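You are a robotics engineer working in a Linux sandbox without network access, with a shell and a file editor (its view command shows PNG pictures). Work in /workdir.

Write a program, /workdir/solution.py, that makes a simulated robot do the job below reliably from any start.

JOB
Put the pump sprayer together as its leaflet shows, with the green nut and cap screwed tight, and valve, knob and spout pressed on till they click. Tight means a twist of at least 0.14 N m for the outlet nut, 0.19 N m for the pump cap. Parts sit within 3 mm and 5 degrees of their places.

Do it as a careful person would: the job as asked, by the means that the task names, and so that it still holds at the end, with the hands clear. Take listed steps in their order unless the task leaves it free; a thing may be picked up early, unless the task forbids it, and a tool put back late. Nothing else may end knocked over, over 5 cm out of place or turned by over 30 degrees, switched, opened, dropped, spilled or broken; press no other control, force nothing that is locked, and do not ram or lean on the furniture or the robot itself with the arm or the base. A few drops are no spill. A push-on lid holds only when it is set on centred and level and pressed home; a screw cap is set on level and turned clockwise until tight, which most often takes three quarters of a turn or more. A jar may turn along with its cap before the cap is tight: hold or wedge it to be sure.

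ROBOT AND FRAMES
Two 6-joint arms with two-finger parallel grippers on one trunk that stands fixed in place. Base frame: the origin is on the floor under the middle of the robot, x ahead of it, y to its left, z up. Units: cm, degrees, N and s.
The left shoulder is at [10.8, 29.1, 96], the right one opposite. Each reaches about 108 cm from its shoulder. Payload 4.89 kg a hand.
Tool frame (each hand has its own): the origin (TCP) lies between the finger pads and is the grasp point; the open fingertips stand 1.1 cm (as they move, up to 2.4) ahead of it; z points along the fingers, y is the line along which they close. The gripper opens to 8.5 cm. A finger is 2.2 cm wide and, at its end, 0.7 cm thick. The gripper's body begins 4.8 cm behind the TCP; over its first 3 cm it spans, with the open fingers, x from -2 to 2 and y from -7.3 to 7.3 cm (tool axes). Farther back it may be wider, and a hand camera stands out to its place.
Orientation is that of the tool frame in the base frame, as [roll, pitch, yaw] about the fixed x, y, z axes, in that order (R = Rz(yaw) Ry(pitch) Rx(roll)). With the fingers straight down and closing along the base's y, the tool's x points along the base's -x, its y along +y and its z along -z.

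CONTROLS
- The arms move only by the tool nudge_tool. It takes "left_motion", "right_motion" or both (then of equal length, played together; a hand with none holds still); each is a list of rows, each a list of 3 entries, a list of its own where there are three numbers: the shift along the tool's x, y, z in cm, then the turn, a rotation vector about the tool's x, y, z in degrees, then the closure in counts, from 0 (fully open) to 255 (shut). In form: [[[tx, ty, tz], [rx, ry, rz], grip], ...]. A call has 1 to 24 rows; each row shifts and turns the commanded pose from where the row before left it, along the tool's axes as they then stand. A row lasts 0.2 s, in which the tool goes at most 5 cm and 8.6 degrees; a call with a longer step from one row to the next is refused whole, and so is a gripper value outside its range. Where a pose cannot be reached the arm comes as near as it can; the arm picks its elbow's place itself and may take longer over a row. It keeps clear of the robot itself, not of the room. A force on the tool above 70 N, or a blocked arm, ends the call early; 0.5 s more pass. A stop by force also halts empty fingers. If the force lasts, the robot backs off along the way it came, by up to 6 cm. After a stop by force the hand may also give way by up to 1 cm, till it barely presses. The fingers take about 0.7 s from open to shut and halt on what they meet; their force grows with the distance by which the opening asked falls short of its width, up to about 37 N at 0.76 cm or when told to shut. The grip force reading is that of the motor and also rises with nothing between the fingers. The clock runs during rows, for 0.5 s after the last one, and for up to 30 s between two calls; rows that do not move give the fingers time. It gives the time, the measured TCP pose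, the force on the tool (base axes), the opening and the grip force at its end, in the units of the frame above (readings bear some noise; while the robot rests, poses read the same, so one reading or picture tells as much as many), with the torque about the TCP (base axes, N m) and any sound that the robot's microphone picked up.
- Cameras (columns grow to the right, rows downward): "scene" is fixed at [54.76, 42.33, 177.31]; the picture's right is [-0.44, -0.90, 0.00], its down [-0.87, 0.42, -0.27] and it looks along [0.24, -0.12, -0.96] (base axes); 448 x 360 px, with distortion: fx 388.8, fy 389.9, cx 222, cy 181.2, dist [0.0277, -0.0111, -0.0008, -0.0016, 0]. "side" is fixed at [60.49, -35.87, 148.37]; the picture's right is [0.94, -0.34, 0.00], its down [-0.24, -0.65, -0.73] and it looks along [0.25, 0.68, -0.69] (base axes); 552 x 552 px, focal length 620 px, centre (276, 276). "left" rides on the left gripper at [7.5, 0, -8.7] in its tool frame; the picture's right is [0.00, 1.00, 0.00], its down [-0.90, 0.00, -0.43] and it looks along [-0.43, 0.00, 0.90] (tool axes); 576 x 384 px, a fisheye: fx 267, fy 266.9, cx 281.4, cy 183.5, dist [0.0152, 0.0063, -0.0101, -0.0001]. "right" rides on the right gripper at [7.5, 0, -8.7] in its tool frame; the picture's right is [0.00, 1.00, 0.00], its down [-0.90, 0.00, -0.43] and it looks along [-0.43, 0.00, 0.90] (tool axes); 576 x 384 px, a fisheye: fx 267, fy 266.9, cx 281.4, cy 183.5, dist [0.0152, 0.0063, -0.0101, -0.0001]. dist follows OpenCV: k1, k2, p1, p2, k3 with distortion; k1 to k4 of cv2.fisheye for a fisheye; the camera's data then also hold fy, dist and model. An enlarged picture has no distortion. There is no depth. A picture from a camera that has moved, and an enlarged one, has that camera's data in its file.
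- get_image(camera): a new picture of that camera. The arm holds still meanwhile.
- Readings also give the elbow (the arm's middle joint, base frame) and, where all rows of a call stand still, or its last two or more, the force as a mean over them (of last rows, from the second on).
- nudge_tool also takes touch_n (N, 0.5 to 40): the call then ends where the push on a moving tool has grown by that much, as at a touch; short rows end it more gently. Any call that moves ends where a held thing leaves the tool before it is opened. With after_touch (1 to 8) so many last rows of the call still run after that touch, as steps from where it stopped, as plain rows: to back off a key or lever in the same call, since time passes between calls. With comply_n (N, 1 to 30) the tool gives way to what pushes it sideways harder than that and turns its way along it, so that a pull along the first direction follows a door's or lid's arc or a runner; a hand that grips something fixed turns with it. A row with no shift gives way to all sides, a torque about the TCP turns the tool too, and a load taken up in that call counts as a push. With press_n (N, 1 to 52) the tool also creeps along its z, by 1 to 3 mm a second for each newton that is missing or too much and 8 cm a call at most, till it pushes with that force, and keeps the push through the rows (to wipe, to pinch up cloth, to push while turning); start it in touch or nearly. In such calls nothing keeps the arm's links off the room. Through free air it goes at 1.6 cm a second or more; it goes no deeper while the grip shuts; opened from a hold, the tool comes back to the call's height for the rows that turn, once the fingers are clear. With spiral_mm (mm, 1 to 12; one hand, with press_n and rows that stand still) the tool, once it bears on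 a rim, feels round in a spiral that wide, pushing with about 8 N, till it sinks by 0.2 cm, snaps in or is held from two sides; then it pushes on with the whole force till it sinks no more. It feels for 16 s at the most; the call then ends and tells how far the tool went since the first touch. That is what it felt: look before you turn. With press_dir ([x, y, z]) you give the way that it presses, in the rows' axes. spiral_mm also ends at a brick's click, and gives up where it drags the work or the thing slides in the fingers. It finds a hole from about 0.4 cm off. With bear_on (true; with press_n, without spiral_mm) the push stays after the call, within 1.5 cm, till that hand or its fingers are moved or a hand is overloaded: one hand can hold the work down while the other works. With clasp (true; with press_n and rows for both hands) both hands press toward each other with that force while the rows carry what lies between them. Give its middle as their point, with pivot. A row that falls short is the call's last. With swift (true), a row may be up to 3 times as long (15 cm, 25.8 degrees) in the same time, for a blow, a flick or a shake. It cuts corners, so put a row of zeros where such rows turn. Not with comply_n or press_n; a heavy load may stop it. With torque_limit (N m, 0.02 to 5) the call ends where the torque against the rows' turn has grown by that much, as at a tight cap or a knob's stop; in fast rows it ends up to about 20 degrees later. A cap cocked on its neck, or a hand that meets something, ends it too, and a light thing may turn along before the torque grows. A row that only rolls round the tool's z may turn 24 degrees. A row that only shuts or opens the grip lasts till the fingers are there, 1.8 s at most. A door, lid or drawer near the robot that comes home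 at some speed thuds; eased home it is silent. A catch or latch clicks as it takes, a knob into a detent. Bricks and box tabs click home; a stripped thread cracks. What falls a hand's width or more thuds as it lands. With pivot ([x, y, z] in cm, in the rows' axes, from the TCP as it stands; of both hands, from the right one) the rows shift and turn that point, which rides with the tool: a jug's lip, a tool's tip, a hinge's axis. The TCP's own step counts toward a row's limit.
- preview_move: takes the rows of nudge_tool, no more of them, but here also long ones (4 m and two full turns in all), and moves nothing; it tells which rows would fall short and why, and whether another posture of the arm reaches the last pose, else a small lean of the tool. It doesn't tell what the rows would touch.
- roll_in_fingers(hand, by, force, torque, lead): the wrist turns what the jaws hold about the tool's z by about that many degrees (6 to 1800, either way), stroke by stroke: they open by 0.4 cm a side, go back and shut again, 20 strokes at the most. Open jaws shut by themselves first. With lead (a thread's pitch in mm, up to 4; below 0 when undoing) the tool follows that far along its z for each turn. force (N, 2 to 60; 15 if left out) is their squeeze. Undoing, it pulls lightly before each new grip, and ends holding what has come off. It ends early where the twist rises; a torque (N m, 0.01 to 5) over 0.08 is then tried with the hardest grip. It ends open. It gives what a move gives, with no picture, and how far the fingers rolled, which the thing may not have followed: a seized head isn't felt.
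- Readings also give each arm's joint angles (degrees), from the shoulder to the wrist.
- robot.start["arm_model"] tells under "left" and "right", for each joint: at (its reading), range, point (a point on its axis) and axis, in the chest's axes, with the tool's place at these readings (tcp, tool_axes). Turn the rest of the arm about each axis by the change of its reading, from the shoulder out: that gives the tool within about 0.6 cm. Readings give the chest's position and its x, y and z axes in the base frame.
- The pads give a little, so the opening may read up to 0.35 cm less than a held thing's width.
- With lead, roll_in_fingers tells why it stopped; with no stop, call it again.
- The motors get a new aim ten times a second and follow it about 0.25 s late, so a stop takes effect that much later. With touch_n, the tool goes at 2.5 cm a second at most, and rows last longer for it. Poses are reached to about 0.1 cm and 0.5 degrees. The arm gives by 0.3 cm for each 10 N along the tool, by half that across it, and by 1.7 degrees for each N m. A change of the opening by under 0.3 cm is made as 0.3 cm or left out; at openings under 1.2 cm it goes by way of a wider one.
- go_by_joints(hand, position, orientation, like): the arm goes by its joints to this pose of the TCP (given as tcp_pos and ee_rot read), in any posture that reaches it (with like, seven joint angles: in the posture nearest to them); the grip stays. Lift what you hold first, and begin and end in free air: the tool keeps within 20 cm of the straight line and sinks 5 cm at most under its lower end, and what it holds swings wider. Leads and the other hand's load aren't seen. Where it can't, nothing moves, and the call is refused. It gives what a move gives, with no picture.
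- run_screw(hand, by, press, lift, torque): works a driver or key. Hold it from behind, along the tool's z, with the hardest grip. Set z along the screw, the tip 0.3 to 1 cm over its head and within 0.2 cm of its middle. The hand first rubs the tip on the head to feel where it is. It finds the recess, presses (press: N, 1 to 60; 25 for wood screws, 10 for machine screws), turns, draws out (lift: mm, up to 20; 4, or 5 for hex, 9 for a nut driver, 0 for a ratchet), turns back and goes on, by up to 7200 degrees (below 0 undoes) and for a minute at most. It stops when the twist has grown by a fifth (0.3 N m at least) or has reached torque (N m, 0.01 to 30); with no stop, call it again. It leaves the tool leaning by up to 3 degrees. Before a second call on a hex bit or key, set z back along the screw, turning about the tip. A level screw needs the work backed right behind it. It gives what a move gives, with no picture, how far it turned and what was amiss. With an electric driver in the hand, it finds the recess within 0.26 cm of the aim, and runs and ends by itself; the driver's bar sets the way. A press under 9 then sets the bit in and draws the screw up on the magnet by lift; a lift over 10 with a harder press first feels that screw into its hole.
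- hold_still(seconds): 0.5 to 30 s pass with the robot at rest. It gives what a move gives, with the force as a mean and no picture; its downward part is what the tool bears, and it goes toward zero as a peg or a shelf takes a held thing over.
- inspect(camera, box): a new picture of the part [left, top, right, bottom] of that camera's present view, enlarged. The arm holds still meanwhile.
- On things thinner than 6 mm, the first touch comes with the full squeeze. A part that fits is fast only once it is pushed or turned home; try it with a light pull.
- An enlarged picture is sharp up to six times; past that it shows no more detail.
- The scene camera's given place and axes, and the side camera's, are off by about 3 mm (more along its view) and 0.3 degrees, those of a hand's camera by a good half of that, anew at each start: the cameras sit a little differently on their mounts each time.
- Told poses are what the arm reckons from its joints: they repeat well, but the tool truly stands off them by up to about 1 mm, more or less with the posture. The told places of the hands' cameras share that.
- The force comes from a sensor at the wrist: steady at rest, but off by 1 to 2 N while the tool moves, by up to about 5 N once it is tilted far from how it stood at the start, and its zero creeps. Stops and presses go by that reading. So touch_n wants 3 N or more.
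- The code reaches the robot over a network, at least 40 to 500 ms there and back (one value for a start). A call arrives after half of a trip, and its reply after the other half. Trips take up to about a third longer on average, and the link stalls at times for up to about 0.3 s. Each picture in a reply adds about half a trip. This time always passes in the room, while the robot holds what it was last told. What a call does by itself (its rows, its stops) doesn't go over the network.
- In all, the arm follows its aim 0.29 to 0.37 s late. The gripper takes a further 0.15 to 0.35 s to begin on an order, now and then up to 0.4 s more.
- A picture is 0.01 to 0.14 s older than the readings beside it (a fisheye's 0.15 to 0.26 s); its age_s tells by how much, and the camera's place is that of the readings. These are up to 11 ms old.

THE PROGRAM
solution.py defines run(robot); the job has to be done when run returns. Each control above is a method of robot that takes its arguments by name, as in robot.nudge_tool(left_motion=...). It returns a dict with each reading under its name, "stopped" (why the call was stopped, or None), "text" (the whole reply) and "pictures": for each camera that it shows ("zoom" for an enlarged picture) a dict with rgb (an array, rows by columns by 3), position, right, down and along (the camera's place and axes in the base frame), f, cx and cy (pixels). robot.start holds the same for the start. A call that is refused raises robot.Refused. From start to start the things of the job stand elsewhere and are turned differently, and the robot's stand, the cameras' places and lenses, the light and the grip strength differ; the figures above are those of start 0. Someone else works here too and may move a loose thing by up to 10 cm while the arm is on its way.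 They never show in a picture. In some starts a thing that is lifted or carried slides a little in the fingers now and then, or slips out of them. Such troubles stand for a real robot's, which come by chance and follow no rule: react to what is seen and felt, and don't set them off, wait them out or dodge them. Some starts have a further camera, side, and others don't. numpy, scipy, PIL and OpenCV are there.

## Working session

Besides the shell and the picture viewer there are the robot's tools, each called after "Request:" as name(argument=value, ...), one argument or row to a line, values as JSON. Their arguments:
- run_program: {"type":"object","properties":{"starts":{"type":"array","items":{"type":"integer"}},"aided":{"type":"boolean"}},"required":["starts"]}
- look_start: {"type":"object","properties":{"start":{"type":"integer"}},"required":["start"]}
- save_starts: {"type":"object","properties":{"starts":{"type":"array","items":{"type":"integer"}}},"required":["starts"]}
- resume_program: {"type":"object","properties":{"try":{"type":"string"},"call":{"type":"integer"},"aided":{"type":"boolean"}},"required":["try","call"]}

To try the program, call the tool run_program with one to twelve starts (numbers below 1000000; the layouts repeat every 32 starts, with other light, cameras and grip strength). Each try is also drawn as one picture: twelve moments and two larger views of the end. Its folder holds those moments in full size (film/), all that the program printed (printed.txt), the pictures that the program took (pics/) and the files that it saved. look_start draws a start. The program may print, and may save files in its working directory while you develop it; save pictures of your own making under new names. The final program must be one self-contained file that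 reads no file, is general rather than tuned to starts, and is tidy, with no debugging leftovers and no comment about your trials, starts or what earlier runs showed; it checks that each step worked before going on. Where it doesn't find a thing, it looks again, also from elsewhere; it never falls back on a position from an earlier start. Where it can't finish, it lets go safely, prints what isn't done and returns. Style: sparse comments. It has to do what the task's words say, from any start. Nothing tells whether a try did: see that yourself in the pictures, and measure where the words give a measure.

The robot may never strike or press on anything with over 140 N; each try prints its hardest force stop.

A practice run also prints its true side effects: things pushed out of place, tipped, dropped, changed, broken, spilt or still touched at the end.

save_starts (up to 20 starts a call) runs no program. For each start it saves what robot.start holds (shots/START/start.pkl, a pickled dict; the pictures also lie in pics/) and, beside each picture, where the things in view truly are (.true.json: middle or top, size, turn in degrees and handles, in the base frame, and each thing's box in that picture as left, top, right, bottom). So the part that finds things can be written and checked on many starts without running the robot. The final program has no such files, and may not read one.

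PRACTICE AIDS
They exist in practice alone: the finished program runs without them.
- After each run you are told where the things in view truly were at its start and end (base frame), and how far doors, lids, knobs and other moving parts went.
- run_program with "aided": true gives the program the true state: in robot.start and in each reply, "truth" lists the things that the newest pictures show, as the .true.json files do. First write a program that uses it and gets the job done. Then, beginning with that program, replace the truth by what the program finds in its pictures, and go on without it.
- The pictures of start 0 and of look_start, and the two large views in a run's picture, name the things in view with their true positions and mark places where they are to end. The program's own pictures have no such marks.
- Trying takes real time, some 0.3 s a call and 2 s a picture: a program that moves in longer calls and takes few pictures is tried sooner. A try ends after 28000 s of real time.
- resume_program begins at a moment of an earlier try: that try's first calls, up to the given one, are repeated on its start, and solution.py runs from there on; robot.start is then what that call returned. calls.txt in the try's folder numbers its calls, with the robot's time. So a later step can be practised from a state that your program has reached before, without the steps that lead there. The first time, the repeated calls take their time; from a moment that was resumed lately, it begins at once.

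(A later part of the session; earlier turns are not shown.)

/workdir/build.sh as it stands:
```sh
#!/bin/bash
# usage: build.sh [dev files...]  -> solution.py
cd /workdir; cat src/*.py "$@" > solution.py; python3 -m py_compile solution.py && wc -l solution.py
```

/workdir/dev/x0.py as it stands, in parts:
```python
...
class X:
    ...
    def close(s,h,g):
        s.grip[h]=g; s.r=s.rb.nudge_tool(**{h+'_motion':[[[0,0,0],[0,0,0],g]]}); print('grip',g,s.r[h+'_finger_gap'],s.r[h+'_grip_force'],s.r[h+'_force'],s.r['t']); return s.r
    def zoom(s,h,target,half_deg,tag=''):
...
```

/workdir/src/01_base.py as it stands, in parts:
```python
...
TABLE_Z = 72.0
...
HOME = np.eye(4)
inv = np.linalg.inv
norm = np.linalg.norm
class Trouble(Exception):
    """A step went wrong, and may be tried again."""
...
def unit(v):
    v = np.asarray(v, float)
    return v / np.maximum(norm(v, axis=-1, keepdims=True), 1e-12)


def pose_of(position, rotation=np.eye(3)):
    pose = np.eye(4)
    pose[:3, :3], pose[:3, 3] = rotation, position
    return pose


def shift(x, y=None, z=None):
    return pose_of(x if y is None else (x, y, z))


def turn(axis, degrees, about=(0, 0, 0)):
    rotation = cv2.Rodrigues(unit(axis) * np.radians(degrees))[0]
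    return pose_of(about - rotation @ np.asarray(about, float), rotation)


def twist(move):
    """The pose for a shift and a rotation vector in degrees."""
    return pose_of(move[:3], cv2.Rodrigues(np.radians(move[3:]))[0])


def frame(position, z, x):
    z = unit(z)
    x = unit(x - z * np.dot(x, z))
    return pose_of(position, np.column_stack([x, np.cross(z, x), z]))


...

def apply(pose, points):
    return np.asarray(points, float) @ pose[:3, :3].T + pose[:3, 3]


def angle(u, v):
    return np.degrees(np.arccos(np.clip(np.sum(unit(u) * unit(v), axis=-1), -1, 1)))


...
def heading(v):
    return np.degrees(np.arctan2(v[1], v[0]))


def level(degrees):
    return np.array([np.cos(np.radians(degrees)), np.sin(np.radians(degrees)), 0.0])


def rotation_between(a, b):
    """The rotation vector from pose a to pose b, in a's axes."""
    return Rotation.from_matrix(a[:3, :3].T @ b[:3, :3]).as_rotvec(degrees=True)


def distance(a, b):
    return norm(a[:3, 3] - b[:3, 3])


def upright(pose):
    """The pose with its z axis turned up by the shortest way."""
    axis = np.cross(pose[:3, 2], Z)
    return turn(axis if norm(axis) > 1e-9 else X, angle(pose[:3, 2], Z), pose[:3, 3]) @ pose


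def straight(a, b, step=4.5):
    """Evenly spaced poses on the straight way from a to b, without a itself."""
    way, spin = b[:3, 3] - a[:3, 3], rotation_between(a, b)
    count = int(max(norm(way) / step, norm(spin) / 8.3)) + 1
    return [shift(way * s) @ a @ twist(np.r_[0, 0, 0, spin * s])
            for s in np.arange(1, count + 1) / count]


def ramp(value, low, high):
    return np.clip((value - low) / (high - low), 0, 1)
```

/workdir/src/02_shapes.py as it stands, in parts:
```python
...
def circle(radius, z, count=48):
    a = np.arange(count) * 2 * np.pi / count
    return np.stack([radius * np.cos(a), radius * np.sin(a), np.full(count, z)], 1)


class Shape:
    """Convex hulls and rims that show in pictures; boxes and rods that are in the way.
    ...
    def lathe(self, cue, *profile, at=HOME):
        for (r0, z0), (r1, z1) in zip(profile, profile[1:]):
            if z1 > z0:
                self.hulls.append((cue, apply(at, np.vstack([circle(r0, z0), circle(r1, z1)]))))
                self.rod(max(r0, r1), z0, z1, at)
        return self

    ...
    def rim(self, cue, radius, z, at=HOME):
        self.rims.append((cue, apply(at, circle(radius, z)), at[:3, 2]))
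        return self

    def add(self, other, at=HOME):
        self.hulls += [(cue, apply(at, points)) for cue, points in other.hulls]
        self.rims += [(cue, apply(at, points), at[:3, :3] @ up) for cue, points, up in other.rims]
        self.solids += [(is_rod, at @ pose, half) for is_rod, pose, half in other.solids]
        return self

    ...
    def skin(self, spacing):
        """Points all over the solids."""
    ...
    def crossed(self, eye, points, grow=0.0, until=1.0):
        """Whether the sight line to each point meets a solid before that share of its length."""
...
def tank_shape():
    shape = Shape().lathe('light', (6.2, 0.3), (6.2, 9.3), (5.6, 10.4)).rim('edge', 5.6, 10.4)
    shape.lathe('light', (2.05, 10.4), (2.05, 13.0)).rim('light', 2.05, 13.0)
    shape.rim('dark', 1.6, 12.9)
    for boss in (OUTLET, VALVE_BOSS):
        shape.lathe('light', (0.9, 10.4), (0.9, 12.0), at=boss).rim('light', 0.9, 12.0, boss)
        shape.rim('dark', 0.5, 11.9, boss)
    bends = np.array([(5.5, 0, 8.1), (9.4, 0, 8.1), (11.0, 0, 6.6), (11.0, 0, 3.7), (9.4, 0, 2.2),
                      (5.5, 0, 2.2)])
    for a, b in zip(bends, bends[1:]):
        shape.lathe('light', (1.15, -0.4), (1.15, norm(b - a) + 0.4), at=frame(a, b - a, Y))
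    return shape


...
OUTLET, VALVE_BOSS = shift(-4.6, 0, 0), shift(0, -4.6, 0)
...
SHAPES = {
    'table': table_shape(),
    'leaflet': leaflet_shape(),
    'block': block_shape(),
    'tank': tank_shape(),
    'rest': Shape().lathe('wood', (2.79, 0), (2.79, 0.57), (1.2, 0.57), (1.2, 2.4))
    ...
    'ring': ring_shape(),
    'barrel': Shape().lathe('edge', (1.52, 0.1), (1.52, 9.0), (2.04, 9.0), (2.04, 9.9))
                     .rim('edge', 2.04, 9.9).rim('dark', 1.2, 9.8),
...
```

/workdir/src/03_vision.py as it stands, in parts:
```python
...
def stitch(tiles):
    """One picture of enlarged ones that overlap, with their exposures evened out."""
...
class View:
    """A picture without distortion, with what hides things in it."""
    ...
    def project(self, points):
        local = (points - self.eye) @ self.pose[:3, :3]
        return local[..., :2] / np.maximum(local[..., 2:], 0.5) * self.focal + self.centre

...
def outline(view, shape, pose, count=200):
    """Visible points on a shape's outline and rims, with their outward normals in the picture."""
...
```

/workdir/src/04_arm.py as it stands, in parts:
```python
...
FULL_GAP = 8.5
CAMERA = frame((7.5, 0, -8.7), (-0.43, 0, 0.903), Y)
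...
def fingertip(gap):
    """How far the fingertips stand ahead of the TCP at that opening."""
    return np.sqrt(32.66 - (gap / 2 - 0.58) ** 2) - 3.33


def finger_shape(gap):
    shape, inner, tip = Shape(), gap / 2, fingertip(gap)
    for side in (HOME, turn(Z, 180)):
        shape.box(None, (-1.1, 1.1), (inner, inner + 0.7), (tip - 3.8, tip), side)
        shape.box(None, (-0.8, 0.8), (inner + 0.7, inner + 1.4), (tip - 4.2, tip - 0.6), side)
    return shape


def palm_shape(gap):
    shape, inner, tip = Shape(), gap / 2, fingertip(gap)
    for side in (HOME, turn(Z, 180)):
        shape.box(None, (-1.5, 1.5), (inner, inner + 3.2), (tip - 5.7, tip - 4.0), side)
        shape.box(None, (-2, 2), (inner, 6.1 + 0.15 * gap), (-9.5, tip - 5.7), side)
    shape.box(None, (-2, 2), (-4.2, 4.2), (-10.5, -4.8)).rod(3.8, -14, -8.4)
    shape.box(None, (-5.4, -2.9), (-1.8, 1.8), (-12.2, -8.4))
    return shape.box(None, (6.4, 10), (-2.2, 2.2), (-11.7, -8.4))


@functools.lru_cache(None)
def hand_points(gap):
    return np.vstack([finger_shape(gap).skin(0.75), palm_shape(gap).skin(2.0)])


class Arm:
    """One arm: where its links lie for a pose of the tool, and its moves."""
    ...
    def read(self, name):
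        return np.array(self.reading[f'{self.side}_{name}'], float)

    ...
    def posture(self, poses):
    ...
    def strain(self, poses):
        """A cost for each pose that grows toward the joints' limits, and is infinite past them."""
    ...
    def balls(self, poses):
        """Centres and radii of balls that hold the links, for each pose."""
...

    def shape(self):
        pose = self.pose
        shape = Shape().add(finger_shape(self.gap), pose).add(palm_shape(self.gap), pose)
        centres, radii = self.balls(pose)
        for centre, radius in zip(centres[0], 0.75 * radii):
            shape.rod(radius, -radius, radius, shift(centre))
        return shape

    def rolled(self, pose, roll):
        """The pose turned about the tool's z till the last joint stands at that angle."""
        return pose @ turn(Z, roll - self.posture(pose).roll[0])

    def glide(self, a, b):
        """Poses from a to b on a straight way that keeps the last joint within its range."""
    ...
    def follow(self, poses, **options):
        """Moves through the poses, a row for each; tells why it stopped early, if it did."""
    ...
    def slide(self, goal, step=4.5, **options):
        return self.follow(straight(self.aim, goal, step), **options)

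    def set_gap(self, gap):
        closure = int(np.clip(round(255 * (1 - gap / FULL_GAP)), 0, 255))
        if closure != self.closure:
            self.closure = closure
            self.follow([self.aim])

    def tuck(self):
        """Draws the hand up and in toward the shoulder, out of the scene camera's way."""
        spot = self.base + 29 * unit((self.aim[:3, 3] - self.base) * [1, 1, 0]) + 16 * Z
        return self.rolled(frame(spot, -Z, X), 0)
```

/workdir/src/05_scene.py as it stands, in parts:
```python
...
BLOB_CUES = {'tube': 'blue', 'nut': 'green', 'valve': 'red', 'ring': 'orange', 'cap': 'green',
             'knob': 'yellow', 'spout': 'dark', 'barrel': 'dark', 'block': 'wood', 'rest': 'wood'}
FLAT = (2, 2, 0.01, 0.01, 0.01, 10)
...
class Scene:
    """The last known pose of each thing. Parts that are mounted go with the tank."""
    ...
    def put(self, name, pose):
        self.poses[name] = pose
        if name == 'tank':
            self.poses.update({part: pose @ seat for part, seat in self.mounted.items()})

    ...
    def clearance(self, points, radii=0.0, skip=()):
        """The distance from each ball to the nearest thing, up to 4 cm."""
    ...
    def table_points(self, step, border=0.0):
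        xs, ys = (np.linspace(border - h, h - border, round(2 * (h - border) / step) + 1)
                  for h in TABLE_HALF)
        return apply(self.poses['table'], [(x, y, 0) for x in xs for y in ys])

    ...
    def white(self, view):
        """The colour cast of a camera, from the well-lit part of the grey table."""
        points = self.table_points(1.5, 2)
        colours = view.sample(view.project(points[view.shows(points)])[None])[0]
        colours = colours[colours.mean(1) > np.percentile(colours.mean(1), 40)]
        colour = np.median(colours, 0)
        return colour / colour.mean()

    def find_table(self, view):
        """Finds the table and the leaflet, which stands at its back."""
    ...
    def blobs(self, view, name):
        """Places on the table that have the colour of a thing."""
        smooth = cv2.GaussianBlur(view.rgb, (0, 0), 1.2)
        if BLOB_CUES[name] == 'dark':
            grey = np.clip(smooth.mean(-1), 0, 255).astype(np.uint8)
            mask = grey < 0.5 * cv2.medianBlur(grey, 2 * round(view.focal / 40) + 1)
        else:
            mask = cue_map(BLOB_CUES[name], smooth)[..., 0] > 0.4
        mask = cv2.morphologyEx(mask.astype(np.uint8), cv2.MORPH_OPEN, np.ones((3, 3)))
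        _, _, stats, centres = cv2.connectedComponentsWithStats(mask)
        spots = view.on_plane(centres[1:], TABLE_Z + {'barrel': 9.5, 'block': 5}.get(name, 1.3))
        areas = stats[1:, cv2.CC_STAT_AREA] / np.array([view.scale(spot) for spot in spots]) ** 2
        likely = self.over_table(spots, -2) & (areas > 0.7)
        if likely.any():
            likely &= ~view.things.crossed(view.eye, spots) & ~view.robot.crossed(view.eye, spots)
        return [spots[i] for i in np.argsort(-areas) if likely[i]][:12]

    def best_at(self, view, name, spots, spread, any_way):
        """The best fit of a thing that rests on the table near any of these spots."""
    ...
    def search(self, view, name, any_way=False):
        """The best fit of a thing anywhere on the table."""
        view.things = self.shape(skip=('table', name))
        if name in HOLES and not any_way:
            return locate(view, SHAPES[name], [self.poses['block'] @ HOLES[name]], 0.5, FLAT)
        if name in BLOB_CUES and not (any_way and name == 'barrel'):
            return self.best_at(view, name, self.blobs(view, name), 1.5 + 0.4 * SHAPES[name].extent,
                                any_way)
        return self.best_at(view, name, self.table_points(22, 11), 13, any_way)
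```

View /workdir/tmp/a.png

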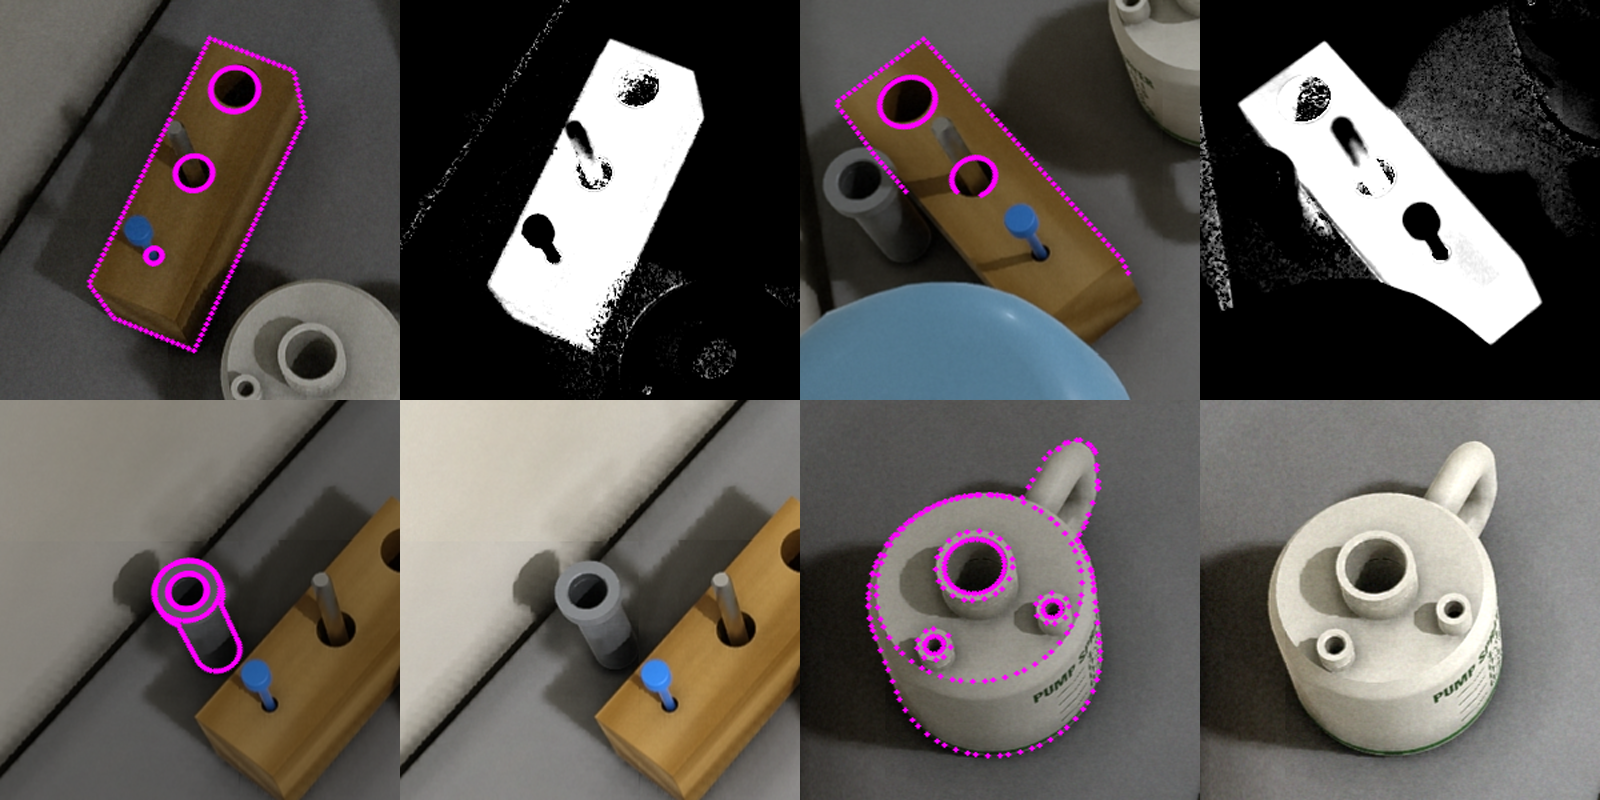

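```bash
cd /workdir && python3 - <<'E'
s=open('src/05_scene.py').read()
s=s.replace(" 'barrel': 'dark',","")
s=s.replace("TABLE_Z + {'barrel': 9.5, 'block': 5}.get(name, 1.3))","TABLE_Z + (5 if name == 'block' else 1.3))")
old=s[s.index("        if name in BLOB_CUES and not"):]
new='''        extent = SHAPES[name].extent
        if name in BLOB_CUES:
            spread = 1.5 + (1.2 if name == 'tube' else 0.4) * extent
            return self.best_at(view, name, self.blobs(view, name), spread, any_way)
        return self.best_at(view, name, self.table_points(2 * extent, extent), 1.25 * extent, any_way)
'''
s=s.replace(old,new)
open('src/05_scene.py','w').write(s)

s=open('src/04_arm.py').read()
s=s.replace('''    shape.box(None, (-5.4, -2.9), (-1.8, 1.8), (-12.2, -8.4))
    return shape.box(None, (6.4, 10), (-2.2, 2.2), (-11.7, -8.4))


@functools.lru_cache(None)
def hand_points(gap):
    return np.vstack([finger_shape(gap).skin(0.75), palm_shape(gap).skin(2.0)])
''','''    return shape.box(None, (-5.4, -2.9), (-1.8, 1.8), (-12.2, -8.4))


@functools.lru_cache(None)
def hand_points(gap):
    """Points on the fingers, and on the rest of the hand with its camera."""
    camera = Shape().box(None, (6.4, 10), (-2.2, 2.2), (-11.7, -8.4))
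    return finger_shape(gap).skin(0.75), palm_shape(gap).add(camera).skin(2.0)
''')
s=s.replace('''    def shape(self):
        pose = self.pose
        shape = Shape().add(finger_shape(self.gap), pose).add(palm_shape(self.gap), pose)
        centres, radii = self.balls(pose)
''','''    def hand_shape(self):
        return Shape().add(finger_shape(self.gap), self.pose).add(palm_shape(self.gap), self.pose)

    def shape(self):
        shape = self.hand_shape()
        centres, radii = self.balls(self.pose)
''')
s=s.replace('''    def tuck(self):''','''    def settle(self):
        self.reading = self.robot.hold_still(seconds=0.5)

    def tuck(self):''')
open('src/04_arm.py','w').write(s)
s=open('src/01_base.py').read()
s=s.replace('''def apply(pose, points):
    return np.asarray(points, float) @ pose[:3, :3].T + pose[:3, 3]
''','''def apply(pose, points):
    return np.asarray(points, float) @ pose[:3, :3].T + pose[:3, 3]


def apply_each(poses, points):
    return points @ poses[:, :3, :3].transpose(0, 2, 1) + poses[:, None, :3, 3]
''')
open('src/01_base.py','w').write(s)
E
cat > src/06_eyes.py <<'E'


# ---------------------------------------------------------------- cameras

class Overhead:
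    """The scene camera, enlarged tile by tile."""

    def __init__(self, robot, arms):
        self.robot, self.arms, self.white = robot, arms, 1.0
        self.size = np.array(robot.start['pictures']['scene']['rgb'].shape[1::-1])

    def picture(self):
        tile, tiles = np.round(self.size / 2.8), []
        for cell in sorted(itertools.product((0, 0.5, 1), repeat=2), key=lambda c: -c.count(0.5)):
            corner = np.round((self.size - tile) * cell)
            box = np.r_[corner, corner + tile].astype(int).tolist()
            tiles.append(self.robot.inspect(camera='scene', box=box)['pictures']['zoom'])
        return stitch(tiles)

    def view(self, picture=None):
        view = View(picture or self.picture(), self.white)
        for arm in self.arms:
            view.robot.add(arm.shape())
        return view


class HandCamera:
    def __init__(self, robot, arm):
        self.robot, self.arm = robot, arm
        self.white, self.mount = 1.0, np.zeros(6)
        lens = robot.start['pictures'][arm.side]
        self.focal, self.centre = lens['f'], np.array([lens['cx'], lens['cy']])
        self.size = np.array(lens['rgb'].shape[1::-1])

    def view(self, points, border=12):
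        """A view of these points, as large as it can be."""
        self.arm.settle()
        local = apply(inv(self.arm.pose @ CAMERA), points)
        off_axis = np.radians(angle(local, Z))[:, None]
        pixels = np.clip(self.centre + self.focal * off_axis * unit(local[:, :2]), 0, self.size)
        half = np.clip(np.ptp(pixels, axis=0).max() / 2 + border, 50, self.size[1] / 2)
        middle = np.clip((pixels.min(0) + pixels.max(0)) / 2, half, self.size - half)
        box = np.r_[middle - half, middle + half].astype(int).tolist()
        picture = self.robot.inspect(camera=self.arm.side, box=box)['pictures']['zoom']
        view = View(picture, self.white, self.mount)
        view.robot = self.arm.hand_shape()
        return view

    def calibrate(self, sightings, tank):
        """Solves for the camera's mount and the tank's pose from fits in several views."""
        marks = np.vstack([circle(5.6, 10.4, 6), circle(1.6, 13, 4), circle(6.2, 5, 3),
                           apply(OUTLET, circle(0.5, 12, 3)), apply(VALVE_BOSS, circle(0.5, 12, 3))])
        seen = [view.project(apply(pose, marks)) for view, pose in sightings]
        spread = np.r_[[0.3] * 3, [0.3] * 3, 9, 9, 90, [0.03] * 3 * len(sightings)]

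        def placed(unknown):
            return shift(*unknown[6:8], 0) @ tank @ turn(Z, unknown[8])

        def misses(unknown):
            parts = [unknown / spread]
            for (view, _), pixels, slip in zip(sightings, seen, unknown[9:].reshape(-1, 3)):
                view.pose = shift(slip) @ view.told @ twist(unknown[:6])
                parts.append((view.project(apply(placed(unknown), marks)) - pixels).ravel())
            return np.concatenate(parts)

        unknown = least_squares(misses, np.zeros(len(spread)), x_scale=spread, loss='soft_l1').x
        self.mount = unknown[:6]
        return placed(unknown), np.sqrt(np.mean(misses(unknown)[len(spread):] ** 2))
E
cat > src/07_hand.py <<'E'


# ---------------------------------------------------------------- handling

# The fingertips' edge crosses the part's axis at the height 'entry' and reaches 'past' it
# sideways; the hand leans from that axis by one of the 'slants'.
Grip = namedtuple('Grip', 'width entry slants pasts turns', defaults=[(1.1,), range(0, 360, 15)])
Plan = namedtuple('Plan', 'cost tool width goal purpose')
NO_PLAN = Plan(np.inf, None, 0, None, None)
STAND_OFF, LEEWAY = 6.0, 1.0


def pinch(width, entry, slant, past=1.1):
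    """The tool's pose in the frame of a part that it grips."""
    aside = np.sign(slant) * min(past / np.cos(np.radians(slant)) - 1.1, 0.8)
    return shift(0, 0, entry) @ turn(Y, 180 + slant) @ shift(aside, 0, -fingertip(width))


def spins(step=15):
    return np.array([turn(Z, yaw) for yaw in range(0, 360, step)])


class Hand:
    """The working arm with its camera: it plans its ways, looks, picks up and sets down."""

    def __init__(self, robot, arm, scene):
        self.arm, self.scene, self.camera = arm, scene, HandCamera(robot, arm)
        self.held, self.hold, self.width = None, HOME, 0.0

    def room(self, tools, gap, skip=()):
        """For each pose of the tool, the clearance of fingers, hand and arm beyond their margins."""
        fingers, palm = (apply_each(tools, points) for points in hand_points(round(gap, 1)))
        near = self.scene.clearance
        room = np.min([near(fingers, skip=(*skip, 'table')).min(1) - 0.1,
                       near(palm, skip=skip).min(1) - 0.5,
                       near(*self.arm.balls(tools), skip=skip).min(1) - 0.8], axis=0)
        return np.where(fingers[..., 2].min(1) > TABLE_Z + 0.06, room, -1.0)

    def costs(self, tools, gap, skip=(), rise=2.0, back=STAND_OFF):
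        """The cost of working at each pose, coming to it along the fingers or from above."""
        tools = np.reshape(tools, (-1, 4, 4))
        stages = (tools, tools @ shift(0, 0, -back), shift(0, 0, rise) @ tools)
        cost = np.mean([self.arm.strain(stage) for stage in stages], axis=0)
        least = np.full(len(tools), 4.0)
        for stage in stages:
            able = np.isfinite(cost) & (least > 0)
            if able.any():
                least[able] = np.minimum(least[able], self.room(stage[able], gap, skip))
        return np.where(least > 0, cost + 2 * ramp(least, 2.0, 0) ** 2, np.inf)

    def effort(self, tools):
        """A small cost for being far from the present pose."""
        rolls = self.arm.posture(tools).roll - self.arm.posture(self.arm.aim).roll
        return (norm(tools[:, :3, 3] - self.arm.aim[:3, 3], axis=1) / 100 + np.abs(rolls) / 300
                + angle(tools[:, :3, 2], self.arm.aim[:3, 2]) / 200)

    def shortfall(self, path):
        """By how much a way lacks clearance; less is asked of it near its ends."""
        poses = np.array([self.arm.aim] + [pose for a, b in zip([self.arm.aim] + path, path)
                                           for pose in straight(a, b, 2.3)])
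        if not np.isfinite(self.arm.strain(poses[1:])).all():
            return np.inf
        room = self.room(poses, self.arm.gap, (self.held,))
        if self.held:
            load = apply_each(poses @ self.hold, SHAPES[self.held].skin(1.0))
            room = np.minimum(room, self.scene.clearance(load, skip=(self.held,)).min(1))
        tips = poses[:, :3, 3]
        asked = np.minimum(room[0] + 0.15 * norm(tips - tips[0], axis=1),
                           room[-1] + 0.15 * norm(tips - tips[-1], axis=1))
        return (np.minimum(asked - 0.05, 1.6) - room).max()

    def travel(self, goal):
        """Goes to a pose by the lowest way that is clear."""
        arm, start = self.arm, self.arm.aim
        path = arm.glide(start, goal)
        lack = self.shortfall(path)
        detours = itertools.product((0, 3, 6, 10, 15, 21), (0, 7, 16, 28))
        for up, back in sorted(detours, key=sum):
            if lack <= 0:
                break
            top = max(start[2, 3], goal[2, 3]) + up
            a, b = (shift((top - p[2, 3]) * Z + back * unit((arm.base - p[:3, 3]) * [1, 1, 0])) @ p
                    for p in (start, goal))
            other = straight(start, a) + arm.glide(a, b) + [b] + straight(b, goal)
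            other_lack = self.shortfall(other)
            if other_lack < lack:
                path, lack = other, other_lack
        if lack > 1.0:
            raise Trouble('there is no clear way')
        self.check(arm.follow(path))

    def check(self, stopped):
        if self.held and self.arm.gap < self.width - 0.6:
            name, self.held = self.held, None
            raise Trouble(f'the {name} left the fingers')
        if stopped:
            raise Trouble(f'the arm was stopped: {stopped}')

    def viewpoint(self, target, away, roll=None):
        """The best pose from which the camera sees a point that far ahead of the fingers."""
        leans = [turn(level(azimuth), lean) for lean in (0, 12, 25, 40, 55)
                 for azimuth in range(0, 360, 30 if lean else 360)]
        tools = [shift(target) @ lean @ turn(Y, 180) @ shift(0, 0, -away) for lean in leans]
        tools = np.array([self.arm.rolled(tool, r) for tool in tools
                          for r in (range(-120, 121, 40) if roll is None else [roll])])
        cost = (self.costs(tools, self.arm.gap, (self.held,), 0, 0) + self.effort(tools)
                + angle(tools[:, :3, 2], -Z) / 25)
        things = self.scene.shape(skip=('table', self.held))
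        for i in np.flatnonzero(np.isfinite(cost)):
            eye = apply(tools[i], CAMERA[:3, 3])
            cost[i] += 2 * things.crossed(eye, target + circle(1, 0, 6), 0, 0.75).mean()
        if not np.isfinite(cost.min()):
            raise Trouble('there is no place to look from')
        return tools[cost.argmin()]

    def view_of(self, *names, grow=1.0):
        points = np.vstack([apply(self.scene.poses[name], SHAPES[name].corners) for name in names])
        view = self.camera.view(np.vstack([points + grow * d for d in (X, -X, Y, -Y)]))
        view.things = self.scene.shape(skip=('table', *names))
        return view

    def calibrate(self):
        """Looks at the tank from several sides, to learn how the camera sits on the hand."""
        scene, sightings = self.scene, []
        self.arm.set_gap(FULL_GAP)
        for roll, away in ((0, 16), (-95, 9), (0, 8), (95, 9)):
            self.travel(self.viewpoint(apply(scene.poses['tank'], (0, 0, 11)), away, roll))
            if not sightings:
                view = self.camera.view(scene.poses['tank'][:3, 3] + circle(30, 0))
                view.things = scene.shape(skip=('table',))
                self.camera.white = self.camera.white * scene.white(view)
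            view = self.camera.view(apply(scene.poses['tank'], circle(7.3, 10.4)))
            view.things = scene.shape(skip=('table', 'tank'))
            guesses = [scene.poses['tank'] @ turn(Z, yaw) for yaw in (-6, -3, 0, 3, 6)]
            fit = locate(view, SHAPES['tank'], guesses, 2.0, (1, 1, 0.5, 0.6, 0.6, 5))
            if fit.score < 0.5:
                raise Trouble('the tank is not where it was')
            sightings.append((view, fit.pose))
        tank, miss = self.camera.calibrate(sightings, scene.poses['tank'])
        if miss > 2.5:
            raise Trouble('the views of the tank disagree')
        scene.put('tank', tank)
E
cat > dev/hooks.py <<'E'

# ======== dev hooks
import pickle, base64, os
np.set_printoptions(precision=2,suppress=True,linewidth=170)
class Proxy:
    def __init__(s,rb,n=0): s.rb=rb; s.n=n; s.start=rb.start; s.Refused=rb.Refused; s.truth={}; s.t=0; s.verbose=False
    def __getattr__(s,k):
        f=getattr(s.rb,k)
        def g(**kw):
            r=f(**kw); s.n+=1; s.t=r.get('t',s.t)
            for t in r.get('truth',[]) or []: s.truth[t['name'].split()[-1]]=t
            extra=[l for l in r.get('text','').split('\n') if l.split(':')[0] not in r and not l.startswith(('left_','right_','chest'))] if k not in('inspect','get_image') else []
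            if r.get('stopped') or extra or r.get('sound'): print('   #%d t%.0f %s: %s %s %s'%(s.n,s.t,k,r.get('stopped') or '',r.get('sound') or '',' '.join(extra)[:260]))
            return r
        return g
PX=None; SHOT=[0]
def log(*a): print('#%d t%.0f'%(PX.n,PX.t),*a,flush=True)
def draw(view, items, scale=1):
    im=np.clip(view.rgb[...,::-1],0,255).astype(np.uint8).copy()
    for shape,pose in items:
        if pose is None: continue
        for p in outline(view,shape,pose,160).pixels:
            cv2.circle(im,(int(p[0]*16),int(p[1]*16)),9,(255,0,255),-1,cv2.LINE_AA,4)
    return im
_locate=locate
QUIET=[False]
def locate(view,shape,guesses,spread,slack,axes=np.eye(3),keep_height=True):
    f=_locate(view,shape,guesses,spread,slack,axes,keep_height)
    if view.size[0]<700 and not QUIET[0]:
        name=next((k for k,v in SHAPES.items() if v is shape),'work')
        SHOT[0]+=1; tag='v%03d_%02d_%s'%(PX.n,SHOT[0]%100,name)
        cv2.imwrite(tag+'.jpg',draw(view,[(shape,f.pose)]))
        view.cache={}
        pickle.dump((dict(view.__dict__,rgb=view.rgb.astype(np.float16),robot=view.robot.__dict__,things=view.things.__dict__),name,shape.__dict__,guesses,spread,slack,axes,keep_height,f.pose),open(tag+'.pkl','wb'))
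        if f.pose is not None:
            g=min(guesses,key=lambda g:norm(rotation_between(g,f.pose)))
            log('  fit',tag,'%.2f'%f.score,'d',(apply(f.pose,shape.middle)-apply(g,shape.middle))@axes,'r',g[:3,:3]@rotation_between(g,f.pose)@axes)
        else: log('  fit',tag,'none')
    return f
E
cat > dev/e1.py <<'E'

def run(robot):
    global PX
    robot=PX=Proxy(robot)
    arms=[Arm(robot,s) for s in ('left','right')]
    for a in arms: a.follow(a.glide(a.aim,a.tuck()))
    over=Overhead(robot,arms); pic=over.picture(); sc=Scene(); v=over.view(pic)
    print(sc.find_table(v)); over.white=sc.white(v); v=over.view(pic)
    for n in ('tank','block','rest','cap','knob','ring','nut','valve','tube','plunger','barrel','spout'):
        f=sc.search(v,n); print(n,round(f.score,2),end=' '); sc.put(n,f.pose)
    arm=min(arms,key=lambda a:norm(a.base-sc.middle('tank')))
    h=Hand(robot,arm,sc)
    _c=h.camera.calibrate
    def c(s,t):
        r=_c(s,t); log('calib',h.camera.mount,r[1],r[0][:3,3],heading(r[0][:3,0]),h.camera.white); return r
    h.camera.calibrate=c
    h.calibrate()
E
./build.sh dev/hooks.py dev/e1.py
```

```text
1140 solution.py
```

Request:
run_program(
  starts=[8,14],
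  aided=true,
)

```text
start 8: the program ran to its end; ended at 57 s after 25 calls; force stops 0; side effects: none; picture: runs/009_start8/film.png
truly, at the start (base frame, cm): sprayer tank middle [83.3, 43.7, 78.5], turned -21.0 degrees; suction tube middle [70.1, 58.2, 79.1], turned -79.0 degrees; sealing ring middle [79.8, 8.7, 72.4], turned -6.0 degrees; pump barrel middle [64.9, 44.3, 76.9], turned -150.0 degrees; pump plunger middle [76.4, 59.5, 80.0], turned -79.0 degrees; outlet nut middle [62.8, 11.7, 73.4], turned -7.0 degrees; safety valve middle [85.6, 26.4, 73.2], turned 175.0 degrees; pump cap middle [64.5, 29.8, 73.5], turned 96.0 degrees; pump knob middle [76.9, 16.4, 73.5], turned 87.0 degrees; spray spout middle [62.5, 19.7, 72.9], turned 50.0 degrees; parts block middle [76.2, 59.5, 75.7], turned -79.0 degrees
truly, at the end (base frame, cm): sprayer tank middle [83.3, 43.7, 78.5], turned -21.0 degrees; suction tube middle [70.1, 58.2, 79.1], turned -79.0 degrees; sealing ring middle [79.8, 8.7, 72.4], turned -6.0 degrees; pump barrel middle [64.9, 44.3, 76.9], turned -150.0 degrees; pump plunger middle [76.4, 59.5, 80.0], turned -79.0 degrees; outlet nut middle [62.8, 11.7, 73.4], turned -7.0 degrees; safety valve middle [85.6, 26.4, 73.2], turned 175.0 degrees; pump cap middle [64.5, 29.8, 73.5], turned 96.0 degrees; pump knob middle [76.9, 16.4, 73.5], turned 87.0 degrees; spray spout middle [62.5, 19.7, 72.9], turned 50.0 degrees; parts block middle [76.2, 59.5, 75.7], turned -79.0 degrees; spout rest middle [72.2, 29.3, 73.2], turned -90.0 degrees; sprayer leaflet middle [112.4, 31.9, 85.3], turned -86.0 degrees
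True
tank 0.77 block 0.7 rest 0.84 cap 0.86 knob 0.89 ring 0.69 nut 0.8 valve 0.83 tube 0.91 plunger 0.84 barrel 0.71 spout 0.78 #16 t41   fit v016_01_tank 0.84 d [-0.19 -0.3   0.74] r [-0.09 -0.25 -0.5 ]
#19 t47   fit v019_02_tank 0.83 d [-0.14 -0.05  0.72] r [ 0.04 -0.12 -0.45]
#22 t52   fit v022_03_tank 0.83 d [-0.26 -0.28  0.74] r [-0.1  -0.21 -0.49]
#25 t56   fit v025_04_tank 0.87 d [-0.46 -0.19  0.75] r [-0.24 -0.08 -0.52]
#25 t56 calib [ 0.13 -0.27  0.65  0.18  0.09  0.03] 0.1518875358981382 [80.59 44.93 71.7 ] -21.567161837674337 [1.01 1.02 0.97]

start 14: the program ran to its end; ended at 57 s after 25 calls; force stops 0; side effects: none; picture: runs/009_start14/film.png
truly, at the start (base frame, cm): sprayer tank middle [72.2, -20.1, 78.5], turned -65.0 degrees; suction tube middle [74.1, 3.8, 79.1], turned -154.0 degrees; sealing ring middle [70.5, -39.4, 72.4], turned -49.0 degrees; pump barrel middle [85.9, -8.4, 76.9], turned -37.0 degrees; pump plunger middle [77.0, -2.1, 80.0], turned -154.0 degrees; outlet nut middle [57.9, -55.3, 73.4], turned -48.0 degrees; safety valve middle [49.2, -23.8, 73.2], turned 28.0 degrees; pump cap middle [56.5, -11.9, 73.5], turned -149.0 degrees; pump knob middle [62.2, -31.1, 73.5], turned 171.0 degrees; spray spout middle [59.2, -41.3, 72.9], turned 150.0 degrees; spout rest middle [57.6, -23.3, 73.2], turned -135.0 degrees
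truly, at the end (base frame, cm): sprayer tank middle [72.2, -20.1, 78.5], turned -65.0 degrees; suction tube middle [74.1, 3.8, 79.1], turned -154.0 degrees; sealing ring middle [70.5, -39.4, 72.4], turned -49.0 degrees; pump barrel middle [85.9, -8.4, 76.9], turned -37.0 degrees; pump plunger middle [77.0, -2.1, 80.0], turned -154.0 degrees; outlet nut middle [57.9, -55.3, 73.4], turned -48.0 degrees; safety valve middle [49.2, -23.8, 73.2], turned 28.0 degrees; pump cap middle [56.5, -11.9, 73.5], turned -149.0 degrees; pump knob middle [62.2, -31.1, 73.5], turned 171.0 degrees; spray spout middle [59.2, -41.3, 72.9], turned 150.0 degrees; parts block middle [76.9, -1.8, 75.7], turned -154.0 degrees; spout rest middle [57.6, -23.3, 73.2], turned -135.0 degrees; sprayer leaflet middle [85.6, -50.9, 85.3], turned -139.0 degrees
True
tank 0.84 block 0.74 rest 0.84 cap 0.84 knob 0.86 ring 0.7 nut 0.68 valve 0.78 tube 0.9 plunger 0.84 barrel 0.74 spout 0.83 #16 t41   fit v016_01_tank 0.85 d [ 0.02 -0.42  0.43] r [ 0.08 -0.11 -0.04]
#19 t46   fit v019_02_tank 0.86 d [ 0.22 -0.21  0.43] r [ 0.01 -0.06 -0.03]
#22 t52   fit v022_03_tank 0.85 d [ 0.02 -0.41  0.42] r [ 0.1  -0.06 -0.01]
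#25 t57   fit v025_04_tank 0.85 d [-0.17 -0.23  0.42] r [ 0.01 -0.09 -0.08]
#25 t57 calib [ 0.2  -0.14  0.4   0.05 -0.02 -0.04] 0.09871931473544383 [ 70.87 -17.34  71.7 ] -65.01300184047307 [1.03 1.01 0.97]
```

```bash
cd /workdir && python3 - <<'E'
s=open('src/02_shapes.py').read()
s=s.replace("lathe('light', (6.2, 0.3), (6.2, 9.3), (5.6, 10.4)).rim('edge', 5.6, 10.4)","lathe('light', (5.9, 0), (6.2, 0.3), (6.2, 9.3), (5.6, 10.4))\n    shape.rim('edge', 5.6, 10.4)")
s=s.replace("lathe('edge', (1.52, 0.1), (1.52, 9.0)","lathe('edge', (1.52, 0), (1.52, 9.0)")
open('src/02_shapes.py','w').write(s)
s=open('src/07_hand.py').read()
s=s.replace('''Grip = namedtuple('Grip', 'width entry slants pasts turns', defaults=[(1.1,), range(0, 360, 15)])
Plan = namedtuple('Plan', 'cost tool width goal purpose')
NO_PLAN = Plan(np.inf, None, 0, None, None)
''','''Grip = namedtuple('Grip', 'width entry slants past', defaults=[1.1])
Plan = namedtuple('Plan', 'cost tool width')
NO_PLAN = Plan(np.inf, None, 0)
''')
s+='''
    def plan(self, name, grips, goals, rise=2.0, step=15):
        """The best way to take a part by one of the grips, so that it can go to one of the goals."""
        part, best = self.scene.poses[name], NO_PLAN
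        if angle(part[:3, 2], Z) % 170 > 20:
            part = frame(part[:3, 3], part[:3, 2], Z)
        for rank, grip in enumerate(grips):
            gap = grip.width + LEEWAY
            for slant in sorted({*grip.slants, *np.negative(grip.slants)}, key=abs):
                hold = pinch(grip.width, grip.entry, slant, grip.past)
                tools = part @ spins(step) @ hold
                tools = tools[(tools[:, 2, 2] < -0.5) & (np.abs(tools[:, 2, 1]) < 0.3)]
                penalty = 0.5 * rank + abs(slant) / 40
                if len(tools) == 0 or penalty > best.cost:
                    continue
                cost = (self.costs(tools, gap, (name,), rise) + self.effort(tools) + penalty
                        + 4 * np.abs(tools[:, 2, 1]))
                if cost.min() < best.cost:
                    cost += self.costs(goals @ hold, gap, (name,)).min()
                if cost.min() < best.cost:
                    best = Plan(cost.min(), tools[cost.argmin()], grip.width)
        return best

    def take(self, name, plan, rise=2.0):
        arm = self.arm
        arm.set_gap(plan.width + LEEWAY)
        self.check(arm.slide(plan.tool @ shift(0, 0, -3.5)))
        self.check(arm.slide(plan.tool, 0.5, touch_n=5))
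        arm.set_gap(plan.width - 0.8)
        if abs(arm.gap - plan.width + 0.1) > 0.45:
            self.let_go(plan.width)
            raise Trouble(f'the {name} was missed')
        self.held, self.width = name, arm.gap
        self.hold = inv(arm.pose) @ self.scene.poses[name]
        self.hold[1, 3] -= apply(self.hold, SHAPES[name].middle * Z)[1]
        self.check(arm.slide(shift(0, 0, rise) @ arm.aim, 1.5))

    def let_go(self, width=None, back=STAND_OFF):
        arm = self.arm
        if self.held:
            self.scene.put(self.held, arm.pose @ self.hold)
        self.held = None
        arm.set_gap((width or self.width) + LEEWAY)
        self.check(arm.slide(arm.aim @ shift(0, 0, -back), 2.0))

    def see_hold(self, view):
        """Measures how the part sits in the fingers; tells by how much that has changed."""
        tool, shape = self.arm.pose, SHAPES[self.held]
        view.things = Shape()
        grip = (0, 0, fingertip(self.width) - 0.7)
        guesses = [tool @ turn(Y, slip, grip) @ self.hold for slip in (0, -4, 4, -9, 9, -16, 16)]
        fit = locate(view, shape, guesses, 1.0, (0.3, 0.05, 0.15, 0.7, 8, 0.7), tool[:3, :3], False)
        if fit.score < 0.35:
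            raise Trouble(f'the {self.held} cannot be made out in the fingers')
        self.hold = inv(tool) @ fit.pose
'''
open('src/07_hand.py','w').write(s)
E
cat >> dev/hooks.py <<'E'
def save_state(tag,job):
    h=job.hand
    st=dict(n=PX.n,poses=job.scene.poses,mounted=job.scene.mounted,white=job.over.white,side=h.arm.side,cam=(h.camera.white,h.camera.mount),
            held=(h.held,h.hold,h.width),arms=[(a.aim,a.closure) for a in job.arms],
            start={k:v for k,v in PX.start.items() if k in('arm_model','chest position')},
            lens={k:(p['f'],p['cx'],p['cy'],p['rgb'].shape) for k,p in PX.start['pictures'].items()})
    pickle.dump(st,open('state_%s.pkl'%tag,'wb')); log('saved',tag)
def load_state(robot,blob,job):
    global PX
    st=pickle.loads(base64.b64decode(blob))
    PX=Proxy(robot,st['n']); s=dict(robot.start); s.update(st['start'])
    if 'left_tcp_pos' not in s: s.update(robot.hold_still(seconds=0.5)); PX.n+=1
    s['pictures']={k:dict(f=f,cx=cx,cy=cy,rgb=np.zeros(sh,np.uint8)) for k,(f,cx,cy,sh) in st['lens'].items()}
    PX.start=s; job.robot=PX
    job.arms=[Arm(PX,k) for k in('left','right')]
    for a,(aim,c) in zip(job.arms,st['arms']): a.aim,a.closure=aim,c
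    job.scene=Scene(); job.scene.poses=st['poses']; job.scene.mounted=st['mounted']
    job.over=Overhead(PX,job.arms); job.over.white=st['white']
    job.hand=h=Hand(PX,job.arms[st['side']=='right'],job.scene); h.camera.white,h.camera.mount=st['cam']; h.held,h.hold,h.width=st['held']
    return job
E
cat > dev/state.py <<'E'
# usage: state.py runs/xxx tag  -> tmp/state.py with the blob
import sys,base64,pickle
b=open(f'{sys.argv[1]}/state_{sys.argv[2]}.pkl','rb').read()
open('/workdir/tmp/state.py','w').write('\nBLOB=%r\n'%base64.b64encode(b)); print('resume at call',pickle.loads(b)['n'])
E
cat > dev/e0.py <<'E'

class J: pass
def begin(robot):
    global PX
    if 'BLOB' in globals(): return load_state(robot,BLOB,J())
    j=J(); robot=j.robot=PX=Proxy(robot)
    arms=j.arms=[Arm(robot,s) for s in ('left','right')]
    for a in arms: a.follow(a.glide(a.aim,a.tuck()))
    over=j.over=Overhead(robot,arms); pic=over.picture(); sc=j.scene=Scene(); v=over.view(pic)
    sc.find_table(v); over.white=sc.white(v); v=over.view(pic)
    for n in ('tank','block','rest','cap','knob','ring','nut','valve','tube','plunger','barrel','spout'):
        f=sc.search(v,n); sc.put(n,f.pose)
    arm=min(arms,key=lambda a:norm(a.base-sc.middle('tank')))
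    h=j.hand=Hand(robot,arm,sc); QUIET[0]=True; h.calibrate(); QUIET[0]=False; log(h.camera.mount)
    save_state('cal',j)
    return j
def fetch(j,name,grips,goals,rise=2.0,step=15):
    h,sc=j.hand,j.scene
    for k in range(3):
        p=h.plan(name,grips,goals,rise,step)
        pre=p.tool@shift(0,0,-STAND_OFF)
        if k and distance(pre,h.arm.aim)<2 and norm(rotation_between(pre,h.arm.aim))<8: break
        log('plan',name,round(p.cost,2),'tilt',round(angle(p.tool[:3,2],-Z)),'roll',h.arm.posture(p.tool).roll)
        h.arm.set_gap(p.width+LEEWAY); h.travel(pre)
        v=h.view_of(name,grow=1.5); m=sc.middle(name)
        f=locate(v,SHAPES[name],[turn(Z,d,m)@sc.poses[name] for d in (0,-8,8)],2,(1,1,.05,.5,.5,10)); sc.put(name,f.pose)
    h.take(name,p,rise); log('took',name,h.arm.gap,p.width,h.arm.read('grip_force'),h.arm.read('force'))
def hover(j,local,height,base='tank',spin=True):
    h,sc=j.hand,j.scene; name=h.held
    goal=lambda: sc.poses[base]@local if base else local
    tools=goal()@(spins() if spin else HOME[None])@inv(h.hold)
    cost=h.costs(tools,h.width+LEEWAY,(name,),height)+h.effort(tools)
    log('goal cost',cost.min())
    h.travel(shift(0,0,height)@tools[cost.argmin()])
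    pts=apply(h.arm.pose@h.hold,SHAPES[name].corners)
    if base=='tank': pts=np.vstack([pts,apply(sc.poses['tank'],circle(6.3,10.4))])
    if base=='rest': pts=np.vstack([pts,apply(sc.poses['rest'],circle(3.3,0))])
    v=h.camera.view(pts); h.see_hold(v); part=h.arm.pose@h.hold; sc.put(name,part)
    if base:
        v.things=sc.shape(skip=('table',base))
        f=locate(v,SHAPES[base],[sc.poses[base]],1,(.5,.5,.01,.01,.01,2)); sc.put(base,f.pose)
    tgt=pose_of(goal()[:3,3],upright(part)[:3,:3]) if spin else goal()
    tool=tgt@inv(h.hold); h.arm.slide(shift(0,0,height)@tool)
    return tool
def rel(j): 
    h=j.hand; return apply(inv(j.scene.poses['tank']),(h.arm.pose@h.hold)[:3,3])
def lower(j,tool,touch=4,step=.4):
    a=j.hand.arm; s=a.slide(tool,step,touch_n=touch); log('lower',bool(s),'part at',rel(j),'F',a.read('force'),'T',a.read('torque')); return s
def photo(j,tag,lean=35,away=7):
    h,sc=j.hand,j.scene
    v=h.camera.view(apply(sc.poses['tank'],np.vstack([circle(6.5,10),circle(3,19)])))
    cv2.imwrite('p_%s.jpg'%tag,draw(v,[])); log('truth',{k:(apply(inv(sc.poses['tank']),t['centre']),t['tilt']) for k,t in PX.truth.items() if k in SHAPES and norm((np.array(t['centre'])-sc.poses['tank'][:3,3])[:2])<6.5})
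    return v
def spots(j,name):
    h,sc=j.hand,j.scene
    pts=sc.table_points(4,8); others=sc.shape(skip=('table',name))
    free=np.minimum(others.gap(pts+Z),12)
    cost=np.abs(norm((pts-h.arm.base)[:,:2],axis=1)-68)/15+norm(pts-sc.middle(name),axis=1)/30+(12-free)/3
    return pts[np.argsort(cost)[:8]]
E
cat > dev/e1.py <<'E'

def run(robot):
    j=begin(robot); h,sc=j.hand,j.scene; a=h.arm
    seat=OUTLET@shift(0,0,1.2)
    fetch(j,'tube',[Grip(1.7,10.7,(0,15,30,45),.7)],sc.poses['tank']@shift(0,0,.5)@seat@spins(),7.5)
    tool=hover(j,shift(0,0,.5)@seat,12)
    lower(j,tool); h.let_go(); photo(j,'tube'); sc.mounted['tube']=seat; sc.put('tank',sc.poses['tank'])
    save_state('tube',j)
    S=np.array([shift(p)@s for p in spots(j,'nut') for s in spins(30)])
    fetch(j,'nut',[Grip(2.9,.8,(45,),1.15)],S)
    tools=S@inv(h.hold); c=h.costs(tools,3.9,('nut',))+h.effort(tools)
    tool=hover(j,S[c.argmin()],1.5,None); lower(j,shift(0,0,-.3)@tool); h.let_go()
    seat=OUTLET@shift(0,0,11)
    fetch(j,'nut',[Grip(2.46,2.5,(0,))],sc.poses['tank']@seat@spins())
    tool=hover(j,seat,3.2); lower(j,shift(0,0,-.5)@tool); photo(j,'nut')
    save_state('nuton',j)
E
./build.sh dev/hooks.py dev/e0.py dev/e1.py
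```

```text
1274 solution.py
```

Request:
run_program(
  starts=[8],
  aided=true,
)

```text
start 8: the program crashed; ended at 82 s after 43 calls; force stops 0; side effects: none; picture: runs/010_start8/film.png
truly, at the start (base frame, cm): sprayer tank middle [83.3, 43.7, 78.5], turned -21.0 degrees; suction tube middle [70.1, 58.2, 79.1], turned -79.0 degrees; sealing ring middle [79.8, 8.7, 72.4], turned -6.0 degrees; pump barrel middle [64.9, 44.3, 76.9], turned -150.0 degrees; pump plunger middle [76.4, 59.5, 80.0], turned -79.0 degrees; outlet nut middle [62.8, 11.7, 73.4], turned -7.0 degrees; safety valve middle [85.6, 26.4, 73.2], turned 175.0 degrees; pump cap middle [64.5, 29.8, 73.5], turned 96.0 degrees; pump knob middle [76.9, 16.4, 73.5], turned 87.0 degrees; spray spout middle [62.5, 19.7, 72.9], turned 50.0 degrees; parts block middle [76.2, 59.5, 75.7], turned -79.0 degrees
truly, at the end (base frame, cm): sprayer tank middle [83.3, 43.7, 78.5], turned -21.0 degrees; suction tube middle [76.2, 46.5, 79.1], turned -28.0 degrees; sealing ring middle [79.8, 8.7, 72.4], turned -6.0 degrees; pump barrel middle [64.9, 44.3, 76.9], turned -150.0 degrees; pump plunger middle [76.4, 59.5, 80.0], turned -79.0 degrees; outlet nut middle [62.8, 11.7, 73.4], turned -7.0 degrees; safety valve middle [85.6, 26.4, 73.2], turned 175.0 degrees; pump cap middle [64.5, 29.8, 73.5], turned 96.0 degrees; pump knob middle [76.9, 16.4, 73.5], turned 87.0 degrees; spray spout middle [62.5, 19.7, 72.9], turned 50.0 degrees; parts block middle [76.2, 59.5, 75.7], turned -79.0 degrees; spout rest middle [72.2, 29.3, 73.2], turned -90.0 degrees; sprayer leaflet middle [112.4, 31.9, 85.3], turned -86.0 degrees
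#25 t52 [ 0.12 -0.15  0.38  0.17  0.12  0.05]
#25 t52 saved cal
#25 t52 plan tube 2.13 tilt 15 roll [98.39]
#29 t57   fit v029_01_tube 0.86 d [-0.14 -0.05 -0.03] r [-0.03  0.    0.45]
#33 t64 took tube 1.68 1.7 26.0 [1.5 0.8 0. ]
#33 t64 goal cost 1.4459420950367274
#36 t69   fit v036_02_tube 0.81 d [-0.05  0.03 -0.03] r [-0.18 -0.06  0.01]
#36 t69   fit v036_03_tank 0.75 d [-0.   -0.01 -0.  ] r [-0.   -0.   -0.02]
#39 t78 lower False part at [-4.63 -0.11  1.87] F [0.9 0.5 0.3] T [-0.05  0.12  0.03]
#43 t82 truth {'tank': (array([ 2.97, -0.12,  6.5 ]), 0), 'tube': (array([-4.66, -0.13,  7.1 ]), 0)}
#43 t82 saved tube
Traceback (most recent call last):
  File "solution.py", line 1268, in run
    fetch(j,'nut',[Grip(2.9,.8,(45,),1.15)],S)
    ~~~~~^^^^^^^^^^^^^^^^^^^^^^^^^^^^^^^^^^^^^
  File "solution.py", line 1220, in fetch
    pre=p.tool@shift(0,0,-STAND_OFF)
        ~~~~~~^~~~~~~~~~~~~~~~~~~~~~
ValueError: matmul: Input operand 0 does not have enough dimensions (has 0, gufunc core with signature (n?,k),(k,m?)->(n?,m?) requires 1)
```

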